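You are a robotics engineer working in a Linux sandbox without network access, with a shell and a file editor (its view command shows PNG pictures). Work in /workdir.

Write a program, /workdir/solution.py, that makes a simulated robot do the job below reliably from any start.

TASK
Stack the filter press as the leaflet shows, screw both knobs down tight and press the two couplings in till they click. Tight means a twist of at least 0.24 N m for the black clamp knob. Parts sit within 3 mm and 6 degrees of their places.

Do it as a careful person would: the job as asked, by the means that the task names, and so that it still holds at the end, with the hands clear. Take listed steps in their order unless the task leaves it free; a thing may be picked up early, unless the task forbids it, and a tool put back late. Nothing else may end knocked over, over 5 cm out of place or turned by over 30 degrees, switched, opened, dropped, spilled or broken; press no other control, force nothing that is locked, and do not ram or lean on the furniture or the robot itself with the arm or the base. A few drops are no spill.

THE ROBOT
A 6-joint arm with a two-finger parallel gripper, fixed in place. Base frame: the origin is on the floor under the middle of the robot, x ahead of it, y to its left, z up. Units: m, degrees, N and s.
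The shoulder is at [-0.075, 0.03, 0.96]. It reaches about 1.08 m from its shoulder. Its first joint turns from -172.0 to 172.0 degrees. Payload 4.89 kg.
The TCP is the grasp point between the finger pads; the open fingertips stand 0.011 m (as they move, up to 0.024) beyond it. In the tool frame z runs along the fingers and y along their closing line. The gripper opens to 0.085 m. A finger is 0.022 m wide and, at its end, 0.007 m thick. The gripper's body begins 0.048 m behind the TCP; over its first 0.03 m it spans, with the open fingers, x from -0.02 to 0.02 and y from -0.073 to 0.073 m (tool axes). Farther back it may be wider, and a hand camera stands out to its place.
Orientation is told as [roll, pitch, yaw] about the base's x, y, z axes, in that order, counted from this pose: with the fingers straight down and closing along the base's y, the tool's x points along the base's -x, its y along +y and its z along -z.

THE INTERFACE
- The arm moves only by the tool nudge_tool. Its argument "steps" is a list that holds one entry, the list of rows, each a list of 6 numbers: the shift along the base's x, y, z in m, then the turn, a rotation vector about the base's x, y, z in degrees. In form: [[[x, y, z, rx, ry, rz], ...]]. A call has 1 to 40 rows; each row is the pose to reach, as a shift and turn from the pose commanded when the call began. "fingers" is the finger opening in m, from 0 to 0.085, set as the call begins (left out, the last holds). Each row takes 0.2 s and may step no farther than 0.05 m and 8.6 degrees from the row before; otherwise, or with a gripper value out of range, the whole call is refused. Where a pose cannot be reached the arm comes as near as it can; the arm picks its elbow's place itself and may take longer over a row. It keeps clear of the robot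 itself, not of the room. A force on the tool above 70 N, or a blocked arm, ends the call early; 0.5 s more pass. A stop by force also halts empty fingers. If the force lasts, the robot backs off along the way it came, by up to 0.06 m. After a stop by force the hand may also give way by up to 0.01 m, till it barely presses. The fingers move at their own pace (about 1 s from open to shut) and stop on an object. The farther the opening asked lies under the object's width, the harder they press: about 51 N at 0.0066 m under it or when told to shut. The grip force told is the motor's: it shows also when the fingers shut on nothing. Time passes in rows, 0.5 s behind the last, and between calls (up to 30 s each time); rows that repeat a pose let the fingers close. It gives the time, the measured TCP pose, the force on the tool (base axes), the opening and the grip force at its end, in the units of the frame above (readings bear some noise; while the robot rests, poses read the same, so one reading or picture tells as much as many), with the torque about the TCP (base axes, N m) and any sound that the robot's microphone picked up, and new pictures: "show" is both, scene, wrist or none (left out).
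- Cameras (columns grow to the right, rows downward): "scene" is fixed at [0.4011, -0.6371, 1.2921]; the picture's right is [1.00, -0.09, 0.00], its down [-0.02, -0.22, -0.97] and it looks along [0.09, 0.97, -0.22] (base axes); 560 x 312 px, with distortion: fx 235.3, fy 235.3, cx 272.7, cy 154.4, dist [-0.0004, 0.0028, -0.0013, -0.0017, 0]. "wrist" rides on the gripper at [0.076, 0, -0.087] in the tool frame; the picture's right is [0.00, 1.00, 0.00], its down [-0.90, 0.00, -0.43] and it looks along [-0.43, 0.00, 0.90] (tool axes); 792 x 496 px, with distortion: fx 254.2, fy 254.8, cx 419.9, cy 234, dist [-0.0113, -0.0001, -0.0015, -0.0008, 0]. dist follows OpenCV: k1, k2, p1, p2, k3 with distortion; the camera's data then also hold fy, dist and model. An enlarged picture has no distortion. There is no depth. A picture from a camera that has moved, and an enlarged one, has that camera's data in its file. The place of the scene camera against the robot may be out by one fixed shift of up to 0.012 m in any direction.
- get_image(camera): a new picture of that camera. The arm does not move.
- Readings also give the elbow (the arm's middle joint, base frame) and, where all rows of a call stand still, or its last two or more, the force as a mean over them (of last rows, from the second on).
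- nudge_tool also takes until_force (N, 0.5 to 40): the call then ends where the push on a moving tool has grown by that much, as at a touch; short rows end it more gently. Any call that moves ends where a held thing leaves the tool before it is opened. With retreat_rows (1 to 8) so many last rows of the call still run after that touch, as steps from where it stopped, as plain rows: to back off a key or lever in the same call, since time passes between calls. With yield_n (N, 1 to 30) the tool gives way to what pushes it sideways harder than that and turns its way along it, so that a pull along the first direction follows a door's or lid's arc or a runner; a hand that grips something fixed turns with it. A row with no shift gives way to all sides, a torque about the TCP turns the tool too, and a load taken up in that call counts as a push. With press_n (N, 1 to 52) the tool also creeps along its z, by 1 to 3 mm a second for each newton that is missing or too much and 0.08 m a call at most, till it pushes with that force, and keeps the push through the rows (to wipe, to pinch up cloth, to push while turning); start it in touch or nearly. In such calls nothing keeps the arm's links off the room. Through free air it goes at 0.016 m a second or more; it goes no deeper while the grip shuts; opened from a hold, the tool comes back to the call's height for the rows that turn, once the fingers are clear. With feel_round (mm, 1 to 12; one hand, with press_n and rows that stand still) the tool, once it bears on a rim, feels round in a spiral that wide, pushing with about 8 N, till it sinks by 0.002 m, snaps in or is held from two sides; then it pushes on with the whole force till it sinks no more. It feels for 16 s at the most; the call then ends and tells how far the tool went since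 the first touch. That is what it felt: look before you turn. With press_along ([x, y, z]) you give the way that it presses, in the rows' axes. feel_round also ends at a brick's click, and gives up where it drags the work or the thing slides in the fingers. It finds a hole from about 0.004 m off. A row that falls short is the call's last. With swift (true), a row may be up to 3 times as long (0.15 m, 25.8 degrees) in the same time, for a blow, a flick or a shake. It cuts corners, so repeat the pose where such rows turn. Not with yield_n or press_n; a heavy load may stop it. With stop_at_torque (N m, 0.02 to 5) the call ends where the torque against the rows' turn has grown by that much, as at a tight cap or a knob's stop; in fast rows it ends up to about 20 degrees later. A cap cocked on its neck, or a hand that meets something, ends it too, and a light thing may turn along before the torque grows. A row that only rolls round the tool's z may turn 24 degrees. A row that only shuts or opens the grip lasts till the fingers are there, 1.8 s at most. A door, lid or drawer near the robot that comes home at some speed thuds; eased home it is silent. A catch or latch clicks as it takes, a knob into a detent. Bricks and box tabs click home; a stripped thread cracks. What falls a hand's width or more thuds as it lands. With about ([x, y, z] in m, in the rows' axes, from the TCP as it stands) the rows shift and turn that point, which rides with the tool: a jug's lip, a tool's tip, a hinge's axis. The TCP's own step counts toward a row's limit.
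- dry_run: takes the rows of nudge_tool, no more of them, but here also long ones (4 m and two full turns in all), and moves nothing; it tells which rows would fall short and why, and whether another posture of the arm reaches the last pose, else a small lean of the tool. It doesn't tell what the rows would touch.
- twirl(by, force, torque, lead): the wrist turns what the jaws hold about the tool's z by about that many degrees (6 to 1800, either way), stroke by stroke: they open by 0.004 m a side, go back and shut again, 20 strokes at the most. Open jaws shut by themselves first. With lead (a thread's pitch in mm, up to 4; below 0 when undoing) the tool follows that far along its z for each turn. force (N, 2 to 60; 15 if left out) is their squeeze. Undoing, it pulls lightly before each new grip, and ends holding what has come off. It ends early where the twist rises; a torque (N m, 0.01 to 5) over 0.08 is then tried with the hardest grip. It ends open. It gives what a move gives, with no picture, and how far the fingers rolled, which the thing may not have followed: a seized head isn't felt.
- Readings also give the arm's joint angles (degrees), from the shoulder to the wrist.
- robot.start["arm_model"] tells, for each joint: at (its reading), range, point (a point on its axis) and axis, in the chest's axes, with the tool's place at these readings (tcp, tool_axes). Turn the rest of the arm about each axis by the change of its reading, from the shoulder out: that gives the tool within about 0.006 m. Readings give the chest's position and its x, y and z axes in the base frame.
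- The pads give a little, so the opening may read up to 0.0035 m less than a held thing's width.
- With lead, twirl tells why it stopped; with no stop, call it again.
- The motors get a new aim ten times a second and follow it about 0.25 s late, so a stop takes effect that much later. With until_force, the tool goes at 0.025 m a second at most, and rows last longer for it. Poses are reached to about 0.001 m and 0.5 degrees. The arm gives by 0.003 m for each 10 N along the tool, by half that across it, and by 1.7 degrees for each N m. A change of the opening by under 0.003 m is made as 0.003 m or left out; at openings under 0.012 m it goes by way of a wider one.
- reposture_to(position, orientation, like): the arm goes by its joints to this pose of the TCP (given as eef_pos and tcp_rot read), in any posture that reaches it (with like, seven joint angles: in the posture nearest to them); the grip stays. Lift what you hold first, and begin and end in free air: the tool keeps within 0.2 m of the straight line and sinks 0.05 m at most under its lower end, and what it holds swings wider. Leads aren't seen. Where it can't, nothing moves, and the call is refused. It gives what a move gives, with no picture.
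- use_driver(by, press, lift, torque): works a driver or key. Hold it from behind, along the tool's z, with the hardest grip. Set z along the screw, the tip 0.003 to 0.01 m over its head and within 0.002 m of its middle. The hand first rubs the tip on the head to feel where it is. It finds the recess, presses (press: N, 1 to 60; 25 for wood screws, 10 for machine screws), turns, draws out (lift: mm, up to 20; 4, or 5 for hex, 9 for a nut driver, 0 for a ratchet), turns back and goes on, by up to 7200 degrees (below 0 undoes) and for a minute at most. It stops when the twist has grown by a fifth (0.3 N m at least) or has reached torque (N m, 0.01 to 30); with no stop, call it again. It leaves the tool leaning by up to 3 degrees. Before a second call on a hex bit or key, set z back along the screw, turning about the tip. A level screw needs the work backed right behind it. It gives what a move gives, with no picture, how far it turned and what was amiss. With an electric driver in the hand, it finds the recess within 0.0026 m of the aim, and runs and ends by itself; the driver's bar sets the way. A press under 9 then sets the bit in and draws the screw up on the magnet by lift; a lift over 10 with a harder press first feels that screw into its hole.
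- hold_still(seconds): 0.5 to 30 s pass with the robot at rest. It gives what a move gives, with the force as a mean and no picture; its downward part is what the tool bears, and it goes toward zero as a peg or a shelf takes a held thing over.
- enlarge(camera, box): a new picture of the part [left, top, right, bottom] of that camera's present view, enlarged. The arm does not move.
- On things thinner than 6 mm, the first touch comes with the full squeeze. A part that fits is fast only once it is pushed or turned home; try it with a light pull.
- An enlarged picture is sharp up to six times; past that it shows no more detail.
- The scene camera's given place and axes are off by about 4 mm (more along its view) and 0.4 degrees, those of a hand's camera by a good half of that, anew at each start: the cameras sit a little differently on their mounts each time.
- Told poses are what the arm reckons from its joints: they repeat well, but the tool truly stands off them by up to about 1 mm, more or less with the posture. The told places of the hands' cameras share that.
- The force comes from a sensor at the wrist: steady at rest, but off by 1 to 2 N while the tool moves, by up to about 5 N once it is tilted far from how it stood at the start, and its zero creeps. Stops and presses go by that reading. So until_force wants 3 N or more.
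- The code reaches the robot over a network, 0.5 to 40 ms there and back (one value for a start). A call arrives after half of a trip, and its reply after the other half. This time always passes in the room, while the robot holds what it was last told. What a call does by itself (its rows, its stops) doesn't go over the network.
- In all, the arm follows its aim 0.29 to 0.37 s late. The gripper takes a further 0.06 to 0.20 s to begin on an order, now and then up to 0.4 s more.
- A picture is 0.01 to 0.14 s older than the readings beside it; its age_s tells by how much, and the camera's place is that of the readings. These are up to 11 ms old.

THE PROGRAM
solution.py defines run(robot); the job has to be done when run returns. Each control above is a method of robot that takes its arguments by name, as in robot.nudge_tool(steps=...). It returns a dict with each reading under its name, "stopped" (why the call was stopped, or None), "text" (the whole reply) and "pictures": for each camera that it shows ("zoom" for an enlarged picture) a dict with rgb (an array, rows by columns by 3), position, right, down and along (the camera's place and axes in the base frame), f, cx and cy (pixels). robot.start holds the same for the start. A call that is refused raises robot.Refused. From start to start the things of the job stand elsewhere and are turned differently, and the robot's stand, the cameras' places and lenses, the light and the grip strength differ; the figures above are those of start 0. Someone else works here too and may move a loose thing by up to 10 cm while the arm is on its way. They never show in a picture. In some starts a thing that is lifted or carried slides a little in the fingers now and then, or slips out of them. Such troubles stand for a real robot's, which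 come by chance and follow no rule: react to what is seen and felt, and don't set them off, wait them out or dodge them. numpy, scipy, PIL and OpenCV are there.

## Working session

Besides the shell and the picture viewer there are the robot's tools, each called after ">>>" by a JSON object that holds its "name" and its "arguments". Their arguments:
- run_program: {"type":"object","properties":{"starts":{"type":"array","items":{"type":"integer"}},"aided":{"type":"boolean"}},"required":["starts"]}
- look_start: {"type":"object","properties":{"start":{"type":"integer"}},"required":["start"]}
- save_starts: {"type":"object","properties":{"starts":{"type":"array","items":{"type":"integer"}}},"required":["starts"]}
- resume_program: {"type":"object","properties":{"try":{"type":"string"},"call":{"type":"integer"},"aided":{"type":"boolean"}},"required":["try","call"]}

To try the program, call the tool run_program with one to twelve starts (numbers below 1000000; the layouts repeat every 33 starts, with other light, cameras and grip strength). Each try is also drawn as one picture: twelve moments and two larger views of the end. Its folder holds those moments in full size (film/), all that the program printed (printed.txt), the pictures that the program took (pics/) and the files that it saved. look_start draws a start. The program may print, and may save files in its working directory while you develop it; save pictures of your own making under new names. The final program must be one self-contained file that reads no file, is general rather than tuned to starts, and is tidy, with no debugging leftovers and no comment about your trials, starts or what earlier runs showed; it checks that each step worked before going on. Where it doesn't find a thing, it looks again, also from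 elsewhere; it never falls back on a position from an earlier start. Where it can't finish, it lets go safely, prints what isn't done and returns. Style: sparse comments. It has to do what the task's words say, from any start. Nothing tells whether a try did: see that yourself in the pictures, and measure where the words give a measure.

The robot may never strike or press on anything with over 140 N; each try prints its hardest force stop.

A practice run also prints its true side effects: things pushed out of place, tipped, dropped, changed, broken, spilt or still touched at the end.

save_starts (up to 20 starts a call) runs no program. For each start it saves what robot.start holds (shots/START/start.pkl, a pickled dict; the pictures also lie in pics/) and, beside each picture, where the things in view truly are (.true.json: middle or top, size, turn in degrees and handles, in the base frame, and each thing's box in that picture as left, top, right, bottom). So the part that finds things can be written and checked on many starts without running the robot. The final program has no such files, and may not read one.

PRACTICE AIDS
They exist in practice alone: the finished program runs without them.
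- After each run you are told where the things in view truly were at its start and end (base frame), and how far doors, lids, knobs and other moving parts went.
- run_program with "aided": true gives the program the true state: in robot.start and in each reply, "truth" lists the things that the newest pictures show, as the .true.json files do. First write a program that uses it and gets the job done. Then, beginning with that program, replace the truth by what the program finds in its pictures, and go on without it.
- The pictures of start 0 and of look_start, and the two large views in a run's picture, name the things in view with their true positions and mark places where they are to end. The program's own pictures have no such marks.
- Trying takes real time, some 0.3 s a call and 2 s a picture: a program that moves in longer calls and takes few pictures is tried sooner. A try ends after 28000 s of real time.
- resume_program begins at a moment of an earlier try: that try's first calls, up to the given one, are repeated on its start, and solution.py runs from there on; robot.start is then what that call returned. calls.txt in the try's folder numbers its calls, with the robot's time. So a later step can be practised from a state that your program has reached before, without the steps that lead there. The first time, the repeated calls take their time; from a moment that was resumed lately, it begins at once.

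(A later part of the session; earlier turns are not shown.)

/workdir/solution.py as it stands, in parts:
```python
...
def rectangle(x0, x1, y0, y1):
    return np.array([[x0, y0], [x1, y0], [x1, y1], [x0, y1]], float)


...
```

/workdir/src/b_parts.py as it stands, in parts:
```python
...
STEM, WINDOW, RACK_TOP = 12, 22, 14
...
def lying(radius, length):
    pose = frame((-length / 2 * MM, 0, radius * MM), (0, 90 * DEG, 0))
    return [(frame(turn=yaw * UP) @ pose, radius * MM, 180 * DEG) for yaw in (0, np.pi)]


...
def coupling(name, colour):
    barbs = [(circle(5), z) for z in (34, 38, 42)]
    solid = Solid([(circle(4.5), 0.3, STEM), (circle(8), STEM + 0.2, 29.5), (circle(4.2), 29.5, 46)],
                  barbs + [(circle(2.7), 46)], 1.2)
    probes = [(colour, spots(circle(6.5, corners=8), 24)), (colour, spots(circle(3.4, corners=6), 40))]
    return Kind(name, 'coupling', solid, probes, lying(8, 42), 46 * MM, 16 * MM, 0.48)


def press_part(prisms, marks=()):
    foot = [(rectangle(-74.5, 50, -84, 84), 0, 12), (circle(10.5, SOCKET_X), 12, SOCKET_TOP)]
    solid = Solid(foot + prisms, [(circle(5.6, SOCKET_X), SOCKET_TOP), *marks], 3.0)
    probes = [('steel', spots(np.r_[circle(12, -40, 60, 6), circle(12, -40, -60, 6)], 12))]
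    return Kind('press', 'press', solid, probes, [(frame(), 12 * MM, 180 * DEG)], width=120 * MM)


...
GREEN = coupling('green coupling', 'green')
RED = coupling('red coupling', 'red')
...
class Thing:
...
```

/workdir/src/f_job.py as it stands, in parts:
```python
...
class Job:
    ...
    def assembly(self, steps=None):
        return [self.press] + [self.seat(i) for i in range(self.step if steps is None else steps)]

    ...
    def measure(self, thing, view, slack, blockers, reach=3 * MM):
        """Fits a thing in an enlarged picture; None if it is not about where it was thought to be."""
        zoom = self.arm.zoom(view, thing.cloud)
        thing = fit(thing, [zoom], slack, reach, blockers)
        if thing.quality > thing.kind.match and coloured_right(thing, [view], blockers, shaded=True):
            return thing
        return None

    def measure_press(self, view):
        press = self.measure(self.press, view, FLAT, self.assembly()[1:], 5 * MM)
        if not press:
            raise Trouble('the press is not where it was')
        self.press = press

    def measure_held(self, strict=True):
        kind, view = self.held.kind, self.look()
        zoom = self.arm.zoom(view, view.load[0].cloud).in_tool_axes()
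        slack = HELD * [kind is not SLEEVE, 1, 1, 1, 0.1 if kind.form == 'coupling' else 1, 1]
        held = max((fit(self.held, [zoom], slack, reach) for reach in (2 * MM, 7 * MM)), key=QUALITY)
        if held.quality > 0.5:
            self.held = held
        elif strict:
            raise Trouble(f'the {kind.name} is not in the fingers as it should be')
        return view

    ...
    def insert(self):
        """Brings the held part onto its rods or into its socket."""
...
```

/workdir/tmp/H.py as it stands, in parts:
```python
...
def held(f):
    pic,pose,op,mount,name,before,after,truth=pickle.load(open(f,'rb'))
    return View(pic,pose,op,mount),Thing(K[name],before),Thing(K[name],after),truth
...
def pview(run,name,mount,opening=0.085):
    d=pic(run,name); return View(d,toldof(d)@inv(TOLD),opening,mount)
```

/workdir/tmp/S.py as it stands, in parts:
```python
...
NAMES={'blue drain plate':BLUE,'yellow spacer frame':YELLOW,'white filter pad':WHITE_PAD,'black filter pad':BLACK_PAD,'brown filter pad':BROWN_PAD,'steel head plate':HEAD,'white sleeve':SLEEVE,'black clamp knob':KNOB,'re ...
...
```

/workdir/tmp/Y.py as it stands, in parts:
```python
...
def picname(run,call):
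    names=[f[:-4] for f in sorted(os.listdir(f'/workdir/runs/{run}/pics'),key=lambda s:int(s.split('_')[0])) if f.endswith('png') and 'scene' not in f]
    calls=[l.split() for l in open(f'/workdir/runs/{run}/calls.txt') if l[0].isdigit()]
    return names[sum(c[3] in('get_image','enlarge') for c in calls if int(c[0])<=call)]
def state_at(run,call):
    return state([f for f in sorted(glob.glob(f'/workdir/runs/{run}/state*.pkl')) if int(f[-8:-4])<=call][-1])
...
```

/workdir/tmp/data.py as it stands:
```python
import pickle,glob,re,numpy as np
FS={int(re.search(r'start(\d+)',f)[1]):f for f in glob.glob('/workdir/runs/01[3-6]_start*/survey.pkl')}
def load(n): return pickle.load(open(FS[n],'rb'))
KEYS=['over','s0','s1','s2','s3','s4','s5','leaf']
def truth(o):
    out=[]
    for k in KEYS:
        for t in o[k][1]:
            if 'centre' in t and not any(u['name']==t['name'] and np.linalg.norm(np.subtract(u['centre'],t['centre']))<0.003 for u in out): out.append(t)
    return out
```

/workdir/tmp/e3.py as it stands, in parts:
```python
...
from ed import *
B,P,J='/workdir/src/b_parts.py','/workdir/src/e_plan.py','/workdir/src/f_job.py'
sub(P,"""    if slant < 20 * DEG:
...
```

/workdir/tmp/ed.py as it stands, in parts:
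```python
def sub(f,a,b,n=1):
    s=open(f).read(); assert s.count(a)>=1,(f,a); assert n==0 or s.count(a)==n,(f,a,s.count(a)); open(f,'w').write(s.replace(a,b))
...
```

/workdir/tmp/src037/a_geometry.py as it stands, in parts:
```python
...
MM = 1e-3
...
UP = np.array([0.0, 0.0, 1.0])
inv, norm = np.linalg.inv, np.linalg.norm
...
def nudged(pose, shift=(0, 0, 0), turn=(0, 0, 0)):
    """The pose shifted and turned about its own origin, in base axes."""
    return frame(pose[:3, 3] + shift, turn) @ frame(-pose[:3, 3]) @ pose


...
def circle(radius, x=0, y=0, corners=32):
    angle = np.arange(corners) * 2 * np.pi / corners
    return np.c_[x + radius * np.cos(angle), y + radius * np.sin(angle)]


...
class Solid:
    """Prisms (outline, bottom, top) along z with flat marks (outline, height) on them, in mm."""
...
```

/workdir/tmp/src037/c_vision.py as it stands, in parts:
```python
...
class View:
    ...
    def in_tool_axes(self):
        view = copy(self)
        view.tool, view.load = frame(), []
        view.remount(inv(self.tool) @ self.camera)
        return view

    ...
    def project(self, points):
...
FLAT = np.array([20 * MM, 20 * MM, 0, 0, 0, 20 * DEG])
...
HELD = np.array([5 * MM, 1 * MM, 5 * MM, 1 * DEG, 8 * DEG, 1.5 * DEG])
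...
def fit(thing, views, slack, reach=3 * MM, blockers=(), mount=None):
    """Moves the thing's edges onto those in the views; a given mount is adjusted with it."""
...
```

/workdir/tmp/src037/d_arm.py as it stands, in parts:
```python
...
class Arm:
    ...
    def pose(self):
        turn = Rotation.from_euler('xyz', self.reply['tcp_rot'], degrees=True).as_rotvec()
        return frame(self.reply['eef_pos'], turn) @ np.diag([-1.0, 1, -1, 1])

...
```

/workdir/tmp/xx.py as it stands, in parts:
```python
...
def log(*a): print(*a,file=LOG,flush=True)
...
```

```bash
cd /workdir && cat tmp/dbg.py; cat tmp/t53.py tmp/t54.py tmp/H.py
```

```text
# ======== practice logging (not part of the final file)
import pickle, time, os, traceback, sys
np.set_printoptions(precision=2, suppress=True, linewidth=200)
NAMES={'blue drain plate':BLUE,'yellow spacer frame':YELLOW,'white filter pad':WHITE_PAD,'black filter pad':BLACK_PAD,'brown filter pad':BROWN_PAD,'steel head plate':HEAD,'white sleeve':SLEEVE,'black clamp knob':KNOB,'red inlet coupling':RED,'green outlet coupling':GREEN}
LOG=open('log.txt','w'); SAVE=True; VERBOSE=False
def log(*a): print(*a,file=LOG,flush=True)
class Spy:
    def __init__(s,robot): s.r=robot; s.start=robot.start; s.Refused=robot.Refused; s.n=0; s.truth=[]; s.recent=[]; s.seen=[]; s.surveyed=[]; s.t=0; s.pic=None; s.job=None
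    def __getattr__(s,name):
        def call(**kw):
            r=getattr(s.r,name)(**kw); s.n+=1; s.t=r.get('t',s.t)
            if r.get('truth'):
                s.truth=r['truth']; s.recent=(s.recent+[s.truth])[-6:]; s.seen=list({(u['name'],tuple(u['centre'])):{k:v for k,v in u.items() if k in('name','centre','size','yaw','turn','tilt')} for T in s.recent for u in T if u['name'] in NAMES and 'centre' in u}.values())
            if name in('get_image','enlarge'): s.pic=(s.n,next(iter(r['pictures'].values())))
            heard=[l for l in r['text'].split('\n') if 'heard' in l]
            if r.get('stopped') or heard or VERBOSE and 'eef_pos' in r or name=='twirl' or 'out of reach' in r['text']:
                log(f'      #{s.n} {name} stop={str(r.get("stopped"))[:70]} {heard} p={r["eef_pos"]} F={r["ft_force"]} open={r["opening"]}', [l for l in r['text'].split('\n') if 'roll' in l or 'turn' in l] if name=='twirl' else '')
            return r
        return call
def terr(job,t):
    c=[(norm(np.array(u['centre'])-t.middle),u) for u in job.robot.truth if NAMES.get(u['name']) is t.kind and 'centre' in u]
    if not c: return ''
    u=min(c,key=lambda x:x[0])[1]; return f"err {(t.middle-u['centre'])*1e3}"
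def wrapm(name,after=None):
    f=getattr(Job,name)
    def g(self,*a,**k):
        before=dict(held=self.held,press=self.press,t0=time.process_time())
        r=f(self,*a,**k)
        log(f'#{self.robot.n} t{self.robot.t:.0f} s{self.step} {name}', after(self,r,before,*a) if after else '')
        return r
    setattr(Job,name,g)
def missing(j):
    known=j.loose+j.assembly()[1:]; j.robot.surveyed=j.robot.seen
    return ''.join(f"\n   UNKNOWN {u}" for u in j.robot.seen if not any(t.kind is NAMES[u['name']] and norm(t.middle-u['centre'])<0.005 for t in known))
def delta(a,b): return f'd={(b[:3,3]-a[:3,3])*1e3} r={turn_between(a,b)/DEG}'
wrapm('calibrate',lambda j,r,b:f'floor {j.floor:.4f} mount {j.arm.mount[:3,3]*1e3}')
wrapm('survey',lambda j,r,b:f'cpu {time.process_time()-b["t0"]:.0f} leaflets {[round(float(l.quality),2) for l in j.leaflets]} loose {len(j.loose)}/{len(RECIPE)-j.step} '+' '.join(f'{t.kind.name[:3]}{t.quality:.2f}' for t in j.loose)+missing(j))
wrapm('pick_up',lambda j,r,b,t:f'{t.kind.name} direct={r} opening={j.arm.opening} F={j.arm.reply["grasp_force"]} lean={np.degrees(np.arccos(-j.arm.aim[2,2])):.0f} askew={t.askew/DEG:.0f}')
wrapm('lower',lambda j,r,b,g,*_:f'short {r*1e3:.1f} F={j.arm.force} {delta(g,j.arm.pose)}')
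for m in ('put_down','insert','tighten','retighten'): wrapm(m)
for m in ('click_in','plug_in','set_on_thread'): wrapm(m,lambda j,r,*_:r)
wrapm('sight',lambda j,r,b,seat:(f'q{r.quality:.2f} off {(r.middle-seat.middle)*1e3} '+terr(j,r) if r else 'NONE')+' seat '+terr(j,seat))
wrapm('bear_down',lambda j,r,b,u,f,d:f'{f} push {j.arm.force-u}')
def describe(j,t): return f'{t.kind.name} q{t.quality:.2f} tilt {t.tilt/DEG:.0f} at {t.middle*1e3} '+min((f"err {(t.middle-u['centre'])*1e3} true tilt {u['tilt']}" for u in j.robot.surveyed if NAMES[u['name']] is t.kind and norm(t.middle-u['centre'])<0.02),default='FALSE')
wrapm('inspect',lambda j,r,b,g,k:describe(j,g)+' -> '+(describe(j,r) if r else 'NONE'))
_missing=Job.find_missing
def find_missing(j):
    m=j.missing(); t0=time.process_time(); checkpoint(j); r=_missing(j)
    if m: log(f'#{j.robot.n} STRAYS missing {[k.name for k in m]} cpu {time.process_time()-t0:.0f} found {len(r)}')
    return r
Job.find_missing=find_missing
_grip=Job.grip
def grip(j,kind,g,pose):
    if not g.direct or g.cost>3: log(f'#{j.robot.n} grasp cost {g.cost:.1f} w{g.width*1e3:.0f} h{g.height*1e3:.1f} lean {np.degrees(np.arccos(-g.pose[2,2]))*np.sign(g.pose[2,0]):.0f}')
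    try: _grip(j,kind,g,pose)
    except Trouble: log(f'   opening {j.arm.opening} F {j.arm.reply["grasp_force"]}'); raise
Job.grip=grip
def held_after(j,r,b):
    if SAVE: pickle.dump((j.robot.pic[1],j.arm.pose,j.arm.opening,j.arm.mount,j.held.kind.name,b['held'].pose,j.held.pose,j.robot.truth),open(f'held{j.robot.n:04d}.pkl','wb'))
    return f'{j.held.kind.name} q{j.held.quality:.2f} {delta(b["held"].pose,j.held.pose)} '+terr(j,j.held.carried(j.arm.pose))
wrapm('measure_held',held_after)
_measure=Job.measure
def measure(self,thing,view,slack,blockers,reach=3*MM):
    r=_measure(self,thing,view,slack,blockers,reach)
    if r is None or SAVE>1: pickle.dump((self.robot.pic[1],self.arm.pose,self.arm.opening,self.arm.mount,thing.kind.name,thing.pose,[(b.kind.name,b.pose) for b in blockers],self.robot.truth,view.image.astype(np.uint8),None,view.focal,view.centre,view.distortion),open(f'meas{self.robot.n:04d}.pkl','wb'))
    log(f'#{self.robot.n}   measure {thing.kind.name}', 'NONE' if r is None else f'q{r.quality:.2f} {delta(thing.pose,r.pose)} '+terr(self,r))
    return r
Job.measure=measure
KINDS={k.name:k for k in RECIPE+[PRESS,LEAFLET]}
def pack(t): return t and (t.kind.name,t.pose,t.quality)
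def unpack(t): return t and Thing(KINDS[t[0]],t[1],t[2])
def checkpoint(j):
    g=j.ground
    if not g: return
    pickle.dump(dict(floor=j.floor,mount=j.arm.mount,aim=j.arm.aim,step=j.step,press=pack(j.press),leaflets=[pack(t) for t in j.leaflets],loose=[pack(t) for t in j.loose],held=pack(j.held),ground=(g.low,g.floor,g.heights.astype(np.float16),g.racks,g.fixtures),placed=pack(j.placed),n=j.robot.n,bounds=j.bounds.ground.heights.astype(np.float16),start={k:j.robot.start[k] for k in ('arm_model','chest position')}),open(f'state{j.robot.n:04d}.pkl','wb'))
def hook(name):
    f=getattr(Job,name)
    def g(self,*a):
        checkpoint(self); log(f'--- #{self.robot.n} {name} {self.step} {RECIPE[self.step].name}')
        try: return f(self,*a)
        except Trouble as e: log('TROUBLE',e); raise
        except Exception as e: log('CRASH',traceback.format_exc()); raise
    setattr(Job,name,g)
hook('fit_next'); hook('take_stock')
RESUME=None
def resume(spy,f,first):
    d=pickle.load(open(f,'rb')); real=spy.start; spy.start=dict(real,**d['start'],pictures={'wrist':dict(right=[1,0,0],down=[0,1,0],along=[0,0,1],position=[0,0,0])})
    j=Job(spy); spy.n=d['n']; j.floor=d['floor']; j.arm.mount=d['mount']; j.arm.aim=d['aim']; j.step=d['step']; j.press=unpack(d['press']); j.held=unpack(d['held'])
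    j.leaflets=[unpack(t) for t in d['leaflets']]; j.loose=[unpack(t) for t in d['loose']]; g=j.ground=Ground(np.zeros(3),0); g.low,g.floor,h,*r=d['ground']; g.heights=np.float32(h)[:699,:699]; g.racks=r[0] if r else g.racks; g.fixtures=r[1] if len(r)>1 else g.heights; j.placed=unpack(d.get('placed'))
    w=Ground(np.zeros(3),j.floor); w.low=g.low; w.heights=np.float32(d['bounds']) if 'bounds' in d else w.heights+0.03; j.bounds=Room(w,[j.press])
    first(j)
def onward(j):
    f=j.take_stock
    def skip(): j.take_stock=f
    j.take_stock=skip; j.work(); j.withdraw()
def stock(j): j.work(); j.withdraw()
_run=run
def run(robot):
    spy=Spy(robot); t=time.time()
    try: resume(spy,*RESUME) if RESUME else _run(spy)
    except BaseException: log(traceback.format_exc()); print(traceback.format_exc()[-600:])
    log('end',spy.n,spy.t,time.time()-t)
from Y import *
import S
cases=[]
for run in sorted(os.path.basename(r) for r in glob.glob('/workdir/runs/03[57]_start*'))[::2]:
    L=open(f'/workdir/runs/{run}/log.txt').read().split('\n')
    for i,l in enumerate(L):
        m=re.match(r'#(\d+)   measure press q',l)
        if m and 'insert' in L[i-1]+L[i-2] and 'held' not in L[i+1]:
            j=state_at(run,int(m[1]))
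            if j.step in (0,3,9,10,11,12,13): cases.append((j.step,j.press,j.assembly(j.step+1)[1:],pview(run,picname(run,int(m[1])),j.arm.mount)))
def model(x0,x1,y,top):
    foot=[(rectangle(x0,x1,-y,y),0,top),(circle(10.5,SOCKET_X),12,SOCKET_TOP)]
    return Solid(foot+[(PLATE[:,::-1],12,PLATEN_TOP),(circle(4,0,ROD_Y),PLATEN_TOP,ROD_TOP),(circle(4,0,-ROD_Y),PLATEN_TOP,ROD_TOP)],[(circle(5.6,SOCKET_X),SOCKET_TOP),(circle(3.85),PLATEN_TOP)],3.0)
steps=np.array([c[0] for c in cases]); print(len(cases))
for a in ((-74.5,50,84,12),(-74,50,84,12),(-73.6,50,84,12),(-74,49.6,83.7,12),(-73.6,49.6,83.6,12),(-75,50,84,12)):
    PRESS.solid=model(*a); r=[fit(p,[v],FLAT,5*MM,bl) for s,p,bl,v in cases]; q=np.array([t.quality for t in r])
    print(a,'min %.2f'%q.min(),{int(s):round(float(np.median(q[steps==s])),2) for s in sorted(set(steps))},(np.median([apply(inv(c[1].pose),t.pose[:3,3]) for c,t in zip(cases,r)],0)*1e3).round(2))
from Y import *
ims=[]
for run,call in (('037_start27',390),('037_start27',477),('037_start0',752),('037_start20',876)):
    v,a,b,_=held(f'/workdir/runs/{run}/held{call:04d}.pkl'); v=v.in_tool_axes(); ims.append(marks(v,b,r=3))
for run,call in (('035_start18',717),('037_start13',851)):
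    j=state_at(run,call); v=pview(run,picname(run,call),j.arm.mount,0.046); t=min((t for t in j.loose if t.kind.form=='coupling'),key=lambda t:norm(v.project(t.middle)-v.size/2))
    t=fit(t,[v],FLAT,5*MM); print(t.quality); ims.append(marks(v,t,r=3))
show(ims,2,700)
import sys; sys.path.insert(0,'/workdir/tmp')
from S import *
K={k.name:k for k in RECIPE+[PRESS,LEAFLET]}
def held(f):
    pic,pose,op,mount,name,before,after,truth=pickle.load(open(f,'rb'))
    return View(pic,pose,op,mount),Thing(K[name],before),Thing(K[name],after),truth
def meas(f):
    pic,pose,op,mount,name,guess,bl,truth,im,told,focal,centre,dist=pickle.load(open(f,'rb'))
    z=View(pic,pose,op,mount); w=copy(z); w.image=np.float32(im); w.told=told; w.focal=focal; w.centre=centre; w.distortion=dist; w.size=np.array(im.shape[1::-1]); w.remount(mount); w.tone=w.bench_tone()
    return z,w,Thing(K[name],guess),[Thing(K[a],b) for a,b in bl],truth
def show(ims,cols=3,w=520):
    ims=[cv2.resize(i,(w,int(w*.626)),interpolation=cv2.INTER_AREA) for i in ims]
    while len(ims)%cols: ims.append(ims[0]*0)
    cv2.imwrite('/workdir/tmp/m.png',np.vstack([np.hstack(ims[i:i+cols]) for i in range(0,len(ims),cols)])[...,::-1])
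def meas2(f):
    pic,pose,op,mount,name,guess,bl,truth,im,told,focal,centre,dist=pickle.load(open(f,'rb'))
    z=View(pic,pose,op,mount); w=copy(z); w.image=np.float32(im); w.focal=focal; w.centre=centre; w.distortion=dist; w.size=np.array(im.shape[1::-1]); w.tone=w.bench_tone()
    return z,w,Thing(K[name],guess),[Thing(K[a],b) for a,b in bl],truth
class R: pass
def state(f):
    d=pickle.load(open(f,'rb')); un=lambda t:t and Thing(K[t[0]],t[1],t[2]); r=R()
    T=d['aim']; rot=Rotation.from_matrix(T[:3,:3]@np.diag([-1.,1,-1])).as_euler('xyz',degrees=True)
    r.start=dict(d['start'],eef_pos=T[:3,3],tcp_rot=rot,opening=0.085,pictures={'wrist':dict(right=[1,0,0],down=[0,1,0],along=[0,0,1],position=[0,0,0])})
    j=Job(r); j.floor=d['floor']; j.arm.mount=d['mount']; j.step=d['step']; j.press=un(d['press']); j.held=un(d['held']); j.leaflets=[un(t) for t in d['leaflets']]; j.loose=[un(t) for t in d['loose']]
    g=j.ground=Ground(np.zeros(3),0); g.low,g.floor,h,*r=d['ground']; g.heights=np.float32(h)[:699,:699]; g.racks=r[0] if r else g.racks; g.fixtures=r[1] if len(r)>1 else g.heights; return j
import json
from PIL import Image
def pic(run,name):
    d=json.load(open(f'/workdir/runs/{run}/pics/{name}.json')); d['rgb']=np.array(Image.open(f'/workdir/runs/{run}/pics/{name}.png').convert('RGB')); return d
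TOLD=frame((0.076,0,-0.087))@frame(turn=Rotation.from_matrix(np.c_[[0,1,0],[-0.9026,0,-0.4304],[-0.4304,0,0.9026]]).as_rotvec())
def pview(run,name,mount,opening=0.085):
    d=pic(run,name); return View(d,toldof(d)@inv(TOLD),opening,mount)
```

```bash
cd /workdir && cat tmp/ed.py tmp/S.py tmp/Y.py tmp/q.py
```

```text
def sub(f,a,b,n=1):
    s=open(f).read(); assert s.count(a)>=1,(f,a); assert n==0 or s.count(a)==n,(f,a,s.count(a)); open(f,'w').write(s.replace(a,b))
def between(f,a,b,new):
    s=open(f).read(); i=s.index(a); j=s.index(b,i+1) if b else len(s); open(f,'w').write(s[:i]+new+s[j:])
import glob,sys,time,pickle
exec(compile(''.join(open(f).read() for f in sorted(glob.glob('/workdir/src/*.py'))),'SRC','exec'))
from data import *
np.set_printoptions(precision=4,suppress=True,linewidth=170)
NAMES={'blue drain plate':BLUE,'yellow spacer frame':YELLOW,'white filter pad':WHITE_PAD,'black filter pad':BLACK_PAD,'brown filter pad':BROWN_PAD,'steel head plate':HEAD,'white sleeve':SLEEVE,'black clamp knob':KNOB,'red inlet coupling':RED,'green outlet coupling':GREEN}
def toolof(p,rot):
    T=frame(p); T[:3,:3]=Rotation.from_euler('xyz',rot,degrees=True).as_matrix()@np.diag([-1.,1,-1]); return T
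def toldof(p): return frame(p['position'],Rotation.from_matrix(np.c_[p['right'],p['down'],p['along']]).as_rotvec())
def viewof(o,k,m=frame()): T=toolof(o[k][2],o[k][3]); return View(o[k][0],T,0.085,inv(T)@toldof(o[k][0])@m)
def overlay(view,things,scale=2,im=None):
    im=cv2.resize(view.image,None,fx=scale,fy=scale,interpolation=cv2.INTER_CUBIC).clip(0,255).astype(np.uint8)
    for t in things:
        P=apply(t.pose,t.kind.solid.edges(apply(inv(t.pose),view.eye))[0]); P=P[view.sees(P)]
        for u in (view.project(P)+.5)*scale-.5: cv2.circle(im,tuple(np.round(u*16).astype(int).tolist()),10,(255,0,255),-1,cv2.LINE_AA,4)
    return im
MOUNTS=pickle.load(open('/workdir/tmp/mounts.pkl','rb'))
def cview(o,k,n): return viewof(o,k,MOUNTS[n])
import sys,os,re,ast; sys.path.insert(0,'/workdir/tmp')
from H import *
def surveys(run):
    """all surveys of a run: call, step, unknown truths"""
    out=[]; L=open(f'/workdir/runs/{run}/log.txt').read().split('\n')
    for i,l in enumerate(L):
        m=re.match(r'#(\d+) t\d+ s(\d+) survey',l)
        if m:
            u=[]; k=i+1
            while L[k].strip().startswith('UNKNOWN'): u.append(ast.literal_eval(L[k].strip()[8:])); k+=1
            out.append((int(m[1]),int(m[2]),u))
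    return out
def scene(run,call):
    st=sorted(glob.glob(f'/workdir/runs/{run}/state*.pkl')); before=[f for f in st if int(f[-8:-4])<call]
    j=state(before[-1] if before else st[0]); j.placed=None
    names=sorted((f[:-4] for f in os.listdir(f'/workdir/runs/{run}/pics') if f.endswith('wrist.png')),key=lambda s:int(s.split('_')[0]))
    z=[json.load(open(f'/workdir/runs/{run}/pics/{n}.json'))['position'][2] for n in names]
    ends=[i for i in range(12,len(z)) if min(z[i-5:i+1])>1.13 and (i+1==len(z) or z[i+1]<1.13 or False)]
    groups=[]; i=12
    while i+6<=len(z):
        if min(z[i:i+6])>1.13 and np.ptp(z[i:i+6])<0.04: groups.append(names[i:i+6]); i+=6
        else: i+=1
    calls=[c for c,_,_ in surveys(run)]; assert len(calls)==len(groups),(len(calls),len(groups))
    names=groups[calls.index(call)]
    j.views=[pview(run,n,j.arm.mount) for n in names]; j.names=names; j.held=None
    return j
OFF=1
def crops(views,things,at,half=0.075,size=250):
    out=[]
    for v in views:
        c=v.project(at); r=half*v.focal[0]/norm(at-v.eye); s=size/(2*r)
        M=np.array([[s,0,size/2-s*c[0]],[0,s,size/2-s*c[1]]])
        im=cv2.warpAffine(v.image,M,(size,size),flags=cv2.INTER_CUBIC).clip(0,255).astype(np.uint8)
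        for t in things:
            P=apply(t.pose,t.kind.solid.edges(apply(inv(t.pose),v.eye))[0]); P=P[v.sees(P)]
            for u in v.project(P)*s+M[:,2]: cv2.circle(im,tuple(np.round(u*16).astype(int).tolist()),10,(255,0,255),-1,cv2.LINE_AA,4)
        out.append(im)
    return np.hstack(out)
def sheet(rows): cv2.imwrite('/workdir/tmp/m.png',np.vstack(rows)[...,::-1])
def picname(run,call):
    names=[f[:-4] for f in sorted(os.listdir(f'/workdir/runs/{run}/pics'),key=lambda s:int(s.split('_')[0])) if f.endswith('png') and 'scene' not in f]
    calls=[l.split() for l in open(f'/workdir/runs/{run}/calls.txt') if l[0].isdigit()]
    return names[sum(c[3] in('get_image','enlarge') for c in calls if int(c[0])<=call)]
def state_at(run,call):
    return state([f for f in sorted(glob.glob(f'/workdir/runs/{run}/state*.pkl')) if int(f[-8:-4])<=call][-1])
def marks(v,t,blockers=(),r=2):
    im=v.image.clip(0,255).astype(np.uint8).copy()
    P,T=t.kind.solid.edges(apply(inv(t.pose),v.eye)); P,T=apply(t.pose,P),T@t.pose[:3,:3].T; s=v.sees(P,blockers); P,T=P[s],T[s]
    o,_,n=v.edge_offsets(P,T,0.8*MM)
    for u,ok in zip(v.project(P),np.abs(o/n)<1.8): cv2.circle(im,tuple(np.round(u*16).astype(int).tolist()),16*r,(0,220,0) if ok else (255,0,255),-1,cv2.LINE_AA,4)
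    return im
import re,glob,sys,collections,numpy as np
D=collections.defaultdict(list)
for f in [f for p in sys.argv[1:] for f in glob.glob(f'/workdir/runs/{p}*/log.txt')]:
    run=f.split('/')[-2]; step=0
    for l in open(f):
        m=re.match(r'--- #\d+ \w+ (\d+)',l)
        if m: step=int(m[1])
        m=re.match(r'#(\d+)   measure (.*?) (?:q([\d.]+)|NONE)',l)
        if m: D['measure '+m[2]+(f' s{step:02d}' if m[2]=='press' else '')].append((float(m[3] or 0),run[1:],m[1]))
        m=re.match(r'#(\d+) t\d+ s\d+ measure_held (.*?) q([\d.]+)',l)
        if m: D['held '+m[2]].append((float(m[3]),run[1:],m[1]))
        m=re.match(r'#(\d+) t\d+ s(\d+) sight q([\d.]+)',l)
        if m: D[f'sight {int(m[2]):02d}'].append((float(m[3]),run[1:],m[1]))
for k in sorted(D):
    v=sorted(D[k]); q=np.array([x[0] for x in v if x[0]]); print(f'{k:26s} n{len(v):3d} none {sum(x[0]==0 for x in v)} min {q.min():.2f} p10 {np.percentile(q,10):.2f} med {np.median(q):.2f}',[f'{r}#{c}'.replace('start','') for x,r,c in v[:2]])
```

```bash
cd /workdir/tmp && export OMP_NUM_THREADS=1 && cat > t55.py <<'EOF'
from Y import *
import S
closes=[]; helds=[]
for run in sorted(os.path.basename(r) for r in glob.glob('/workdir/runs/03[57]_start*')):
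    for l in open(f'/workdir/runs/{run}/log.txt'):
        m=re.match(r'#(\d+)   measure (\w+ coupling) q[\d.]+ .* err \[(.*)\]',l)
        if m:
            c=int(m[1]); j=state_at(run,c)
            try: v=pview(run,picname(run,c),j.arm.mount,0.046)
            except Exception as e: continue
            ts=[t for t in j.loose if t.kind.name==m[2]]
            if not ts: continue
            t=ts[0]
            if norm(v.project(t.middle)-v.size/2)>120: continue
            t=fit(t,[v],FLAT,5*MM)
            if t.quality>0.48: closes.append((t,v,j.floor,t.middle-np.array(m[3].split(),float)*MM))
        m=re.match(r'#(\d+) t\d+ s\d+ measure_held (\w+ coupling) q',l)
        if m:
            v,a,b,T=held(f'/workdir/runs/{run}/held{int(m[1]):04d}.pkl'); u=[u for u in T if NAMES.get(u['name']) is a.kind]
            helds.append((v,a,b,np.array(u[0]['centre']) if u else None))
print(len(closes),len(helds))
def model(r,z0,z1,stem,rb,barbs,extra=()):
    return Solid([(circle(stem),0.3,STEM),(circle(r),z0,z1),(circle(rb),z1,46)],[(circle(5),z) for z in barbs]+[(circle(2.7),46)]+list(extra),1.2)
for a in ((8,12.2,29.5,4.5,4.2,(34,38,42)),(8.2,12.2,29.5,4.5,4.2,(34,38,42)),(8.4,12.2,29.5,4.5,4.2,(34,38,42)),(8.2,12.5,29.5,4.5,4.2,(34,38,42)),(8,12.2,29.5,4.5,4.2,()),(8,12.2,29.5,4.5,4.6,()),(8,12.2,29.5,4.8,4.2,(34,38,42)),(8,12.2,29.5,4.2,4.2,(34,38,42))):
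    RED.solid=GREEN.solid=model(*a)
    r=[fit(Thing(t.kind,nudged(t.pose,(f+a[0]*MM-t.pose[2,3])*UP)),[v],FLAT,5*MM) for t,v,f,u in closes]; q=np.array([t.quality for t in r])
    e=np.array([(t.middle-c[3])@t.pose[:3,:3] for t,c in zip(r,closes)])*1e3
    h=[fit(b,[v.in_tool_axes()],HELD*[1,1,1,1,.1,1],2*MM) for v,_,b,u in helds]; qh=np.array([t.quality for t in h])
    d=np.array([t.pose[:3,3]-c[2].pose[:3,3] for t,c in zip(h,helds)])*1e3
    print(a,'close min %.2f med %.2f'%(q.min(),np.median(q)),'held min %.2f p10 %.2f med %.2f'%(qh.min(),np.percentile(qh,10),np.median(qh)),np.median(d,0).round(2))
EOF
python3 t55.py; python3 q.py 037
```

```text
49 153
(8, 12.2, 29.5, 4.5, 4.2, (34, 38, 42)) close min 0.53 med 0.63 held min 0.55 p10 0.66 med 0.74 [ 0.01  0.   -0.01]
(8.2, 12.2, 29.5, 4.5, 4.2, (34, 38, 42)) close min 0.56 med 0.70 held min 0.59 p10 0.65 med 0.72 [-0.17  0.    0.18]
(8.4, 12.2, 29.5, 4.5, 4.2, (34, 38, 42)) close min 0.64 med 0.72 held min 0.59 p10 0.65 med 0.72 [-0.13  0.    0.12]
(8.2, 12.5, 29.5, 4.5, 4.2, (34, 38, 42)) close min 0.61 med 0.72 held min 0.52 p10 0.62 med 0.72 [-0.03 -0.   -0.08]
(8, 12.2, 29.5, 4.5, 4.2, ()) close min 0.43 med 0.54 held min 0.55 p10 0.61 med 0.69 [-0.05 -0.    0.08]
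(8, 12.2, 29.5, 4.5, 4.6, ()) close min 0.38 med 0.51 held min 0.48 p10 0.56 med 0.66 [-0.17  0.    0.25]
(8, 12.2, 29.5, 4.8, 4.2, (34, 38, 42)) close min 0.49 med 0.63 held min 0.53 p10 0.61 med 0.70 [-0.2   0.01  0.2 ]
(8, 12.2, 29.5, 4.2, 4.2, (34, 38, 42)) close min 0.56 med 0.65 held min 0.54 p10 0.66 med 0.71 [ 0.22  0.01 -0.24]
held black pad             n 27 none 0 min 0.83 p10 0.87 med 0.89 ['37_29#102', '37_10#189']
held blue plate            n 84 none 0 min 0.79 p10 0.83 med 0.88 ['37_0#79', '37_6#72']
held brown pad             n 25 none 0 min 0.86 p10 0.88 med 0.90 ['37_20#408', '37_29#357']
held green coupling        n 64 none 0 min 0.62 p10 0.68 med 0.74 ['37_20#876', '37_0#684']
held head plate            n 31 none 0 min 0.82 p10 0.86 med 0.89 ['37_13#537', '37_27#364']
held knob                  n 88 none 0 min 0.66 p10 0.73 med 0.78 ['37_1#718', '37_20#751']
held red coupling          n 50 none 0 min 0.50 p10 0.66 med 0.74 ['37_0#752', '37_0#756']
held sleeve                n 68 none 0 min 0.51 p10 0.59 med 0.70 ['37_27#390', '37_27#477']
held white pad             n 25 none 0 min 0.88 p10 0.88 med 0.91 ['37_0#105', '37_26#102']
held yellow frame          n108 none 0 min 0.85 p10 0.88 med 0.93 ['37_29#176', '37_10#133']
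measure black pad          n 14 none 0 min 0.94 p10 0.95 med 0.97 ['37_9#201', '37_14#174']
measure blue plate         n 46 none 1 min 0.89 p10 0.93 med 0.97 ['37_27#65', '37_13#434']
measure brown pad          n 13 none 0 min 0.98 p10 0.99 med 0.99 ['37_14#296', '37_1#294']
measure green coupling     n 32 none 0 min 0.53 p10 0.56 med 0.64 ['37_13#851', '37_20#866']
measure head plate         n 40 none 3 min 0.67 p10 0.73 med 0.82 ['37_10#329', '37_20#916']
measure knob               n 53 none 3 min 0.57 p10 0.68 med 0.75 ['37_1#517', '37_1#655']
measure press s00          n 13 none 1 min 0.65 p10 0.65 med 0.71 ['37_13#118', '37_10#94']
measure press s01          n 12 none 0 min 0.80 p10 0.83 med 0.89 ['37_29#159', '37_10#120']
measure press s02          n 12 none 0 min 0.79 p10 0.83 med 0.86 ['37_10#146', '37_29#185']
measure press s03          n 12 none 0 min 0.76 p10 0.79 med 0.84 ['37_10#172', '37_9#195']
measure press s04          n 12 none 0 min 0.72 p10 0.78 med 0.83 ['37_10#198', '37_29#241']
measure press s05          n 12 none 0 min 0.80 p10 0.82 med 0.88 ['37_29#316', '37_10#226']
measure press s06          n 12 none 0 min 0.74 p10 0.81 med 0.83 ['37_10#254', '37_29#344']
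measure press s07          n 12 none 0 min 0.74 p10 0.81 med 0.88 ['37_29#370', '37_10#280']
measure press s08          n 13 none 0 min 0.75 p10 0.78 med 0.85 ['37_29#413', '37_26#312']
measure press s09          n 12 none 0 min 0.73 p10 0.74 med 0.82 ['37_26#338', '37_29#440']
measure press s10          n 13 none 0 min 0.65 p10 0.65 med 0.69 ['37_10#412', '37_13#576']
measure press s11          n 21 none 0 min 0.60 p10 0.65 med 0.69 ['37_20#704', '37_6#457']
measure press s12          n 14 none 0 min 0.63 p10 0.65 med 0.68 ['37_20#763', '37_1#570']
measure press s13          n 14 none 0 min 0.64 p10 0.65 med 0.70 ['37_20#809', '37_27#565']
measure press s14          n 12 none 0 min 0.60 p10 0.69 med 0.80 ['37_29#650', '37_20#939']
measure press s15          n 10 none 0 min 0.76 p10 0.79 med 0.82 ['37_1#939', '37_29#798']
measure red coupling       n 24 none 1 min 0.57 p10 0.61 med 0.65 ['37_29#739', '37_0#745']
measure sleeve             n 49 none 9 min 0.67 p10 0.76 med 0.94 ['37_10#457', '37_10#486']
measure white pad          n 13 none 0 min 0.95 p10 0.95 med 0.96 ['37_20#94', '37_29#139']
measure yellow frame       n 63 none 0 min 0.88 p10 0.93 med 0.96 ['37_20#507', '37_20#149']
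sight 00                   n 12 none 0 min 0.92 p10 0.96 med 0.98 ['37_13#139', '37_6#87']
sight 01                   n 12 none 0 min 0.96 p10 0.96 med 0.98 ['37_1#113', '37_27#132']
sight 02                   n 12 none 0 min 0.95 p10 0.95 med 0.97 ['37_1#141', '37_26#139']
sight 03                   n 12 none 0 min 0.95 p10 0.96 med 0.98 ['37_4#195', '37_1#191']
sight 04                   n 12 none 0 min 0.92 p10 0.96 med 0.98 ['37_1#219', '37_20#286']
sight 05                   n 12 none 0 min 0.98 p10 0.99 med 0.99 ['37_10#228', '37_1#247']
sight 06                   n 12 none 0 min 0.97 p10 0.98 med 0.99 ['37_1#290', '37_10#256']
sight 07                   n 12 none 0 min 0.96 p10 0.97 med 0.99 ['37_9#301', '37_14#318']
sight 08                   n 12 none 0 min 0.99 p10 0.99 med 1.00 ['37_0#319', '37_27#353']
sight 09                   n 12 none 0 min 0.88 p10 0.93 med 0.97 ['37_10#388', '37_13#552']
sight 10                   n 12 none 0 min 0.83 p10 0.85 med 0.91 ['37_1#396', '37_0#457']
sight 11                   n 10 none 0 min 0.72 p10 0.77 med 0.84 ['37_13#708', '37_29#494']
sight 12                   n 10 none 0 min 0.88 p10 0.90 med 0.92 ['37_6#567', '37_29#525']
sight 13                   n 10 none 0 min 0.89 p10 0.89 med 0.94 ['37_29#571', '37_6#747']
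```

```bash
cd /workdir && export OMP_NUM_THREADS=1 && python3 - <<'EOF'
import sys; sys.path.insert(0,'tmp')
from ed import *
b='src/b_parts.py'; f='src/f_job.py'
sub(b,"(circle(8), STEM + 0.2, 29.5)","(circle(8.3), STEM + 0.3, 29.5)")
sub(b,"lying(8, 42)","lying(8.3, 42)")
sub(b,"rectangle(-74.5, 50, -84, 84)","rectangle(-74, 50, -84, 84)")
sub(f,"""        press = self.measure(self.press, view, FLAT, self.assembly()[1:], 5 * MM)
""","""        stack = self.assembly(self.step + bool(self.placed))[1:]
        press = self.measure(self.press, view, FLAT, stack, 5 * MM)
""")
sub(f,"if held.quality > 0.5:","if held.quality > (0.5 if kind.form == 'plate' else 0.43):")
EOF
./build.sh; awk 'length>110 {print FILENAME": "FNR": "length}' src/*.py; cat > tmp/unused.py <<'EOF'
import ast,collections,re
s=open('/workdir/solution.py').read(); t=ast.parse(s)
words=collections.Counter(re.findall(r'[A-Za-z_]\w*',s))
names=set()
for n in ast.walk(t):
    if isinstance(n,(ast.FunctionDef,ast.ClassDef)): names.add(n.name)
    elif isinstance(n,ast.Name) and isinstance(n.ctx,ast.Store): names.add(n.id)
    elif isinstance(n,ast.Attribute) and isinstance(n.ctx,ast.Store): names.add(n.attr)
    elif isinstance(n,ast.alias): names.add(n.asname or n.name)
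    elif isinstance(n,ast.arg): names.add(n.arg)
print('once:',[n for n in names if words[n]<2])
for fn in ast.walk(t):
    if isinstance(fn,ast.FunctionDef):
        st={n.id for n in ast.walk(fn) if isinstance(n,ast.Name) and isinstance(n.ctx,ast.Store)}|{a.arg for a in fn.args.args}
        ld={n.id for n in ast.walk(fn) if isinstance(n,ast.Name) and isinstance(n.ctx,ast.Load)}
        if st-ld-{'_','self'}: print(fn.name,st-ld)
import builtins
glob={n.id for n in ast.walk(t) if isinstance(n,ast.Name) and isinstance(n.ctx,ast.Load)}
print('undefined:',glob-names-set(dir(builtins))-{h.name for h in ast.walk(t) if isinstance(h,ast.ExceptHandler)})
EOF
python3 tmp/unused.py
```

```text
src/e_plan.py: 171: 116
src/e_plan.py: 174: 112
src/e_plan.py: 177: 111
src/f_job.py: 8: 114
src/f_job.py: 9: 114
src/f_job.py: 10: 117
src/f_job.py: 72: 116
src/f_job.py: 348: 111
src/f_job.py: 531: 111
once: ['run', 'wrap']
undefined: set()
```

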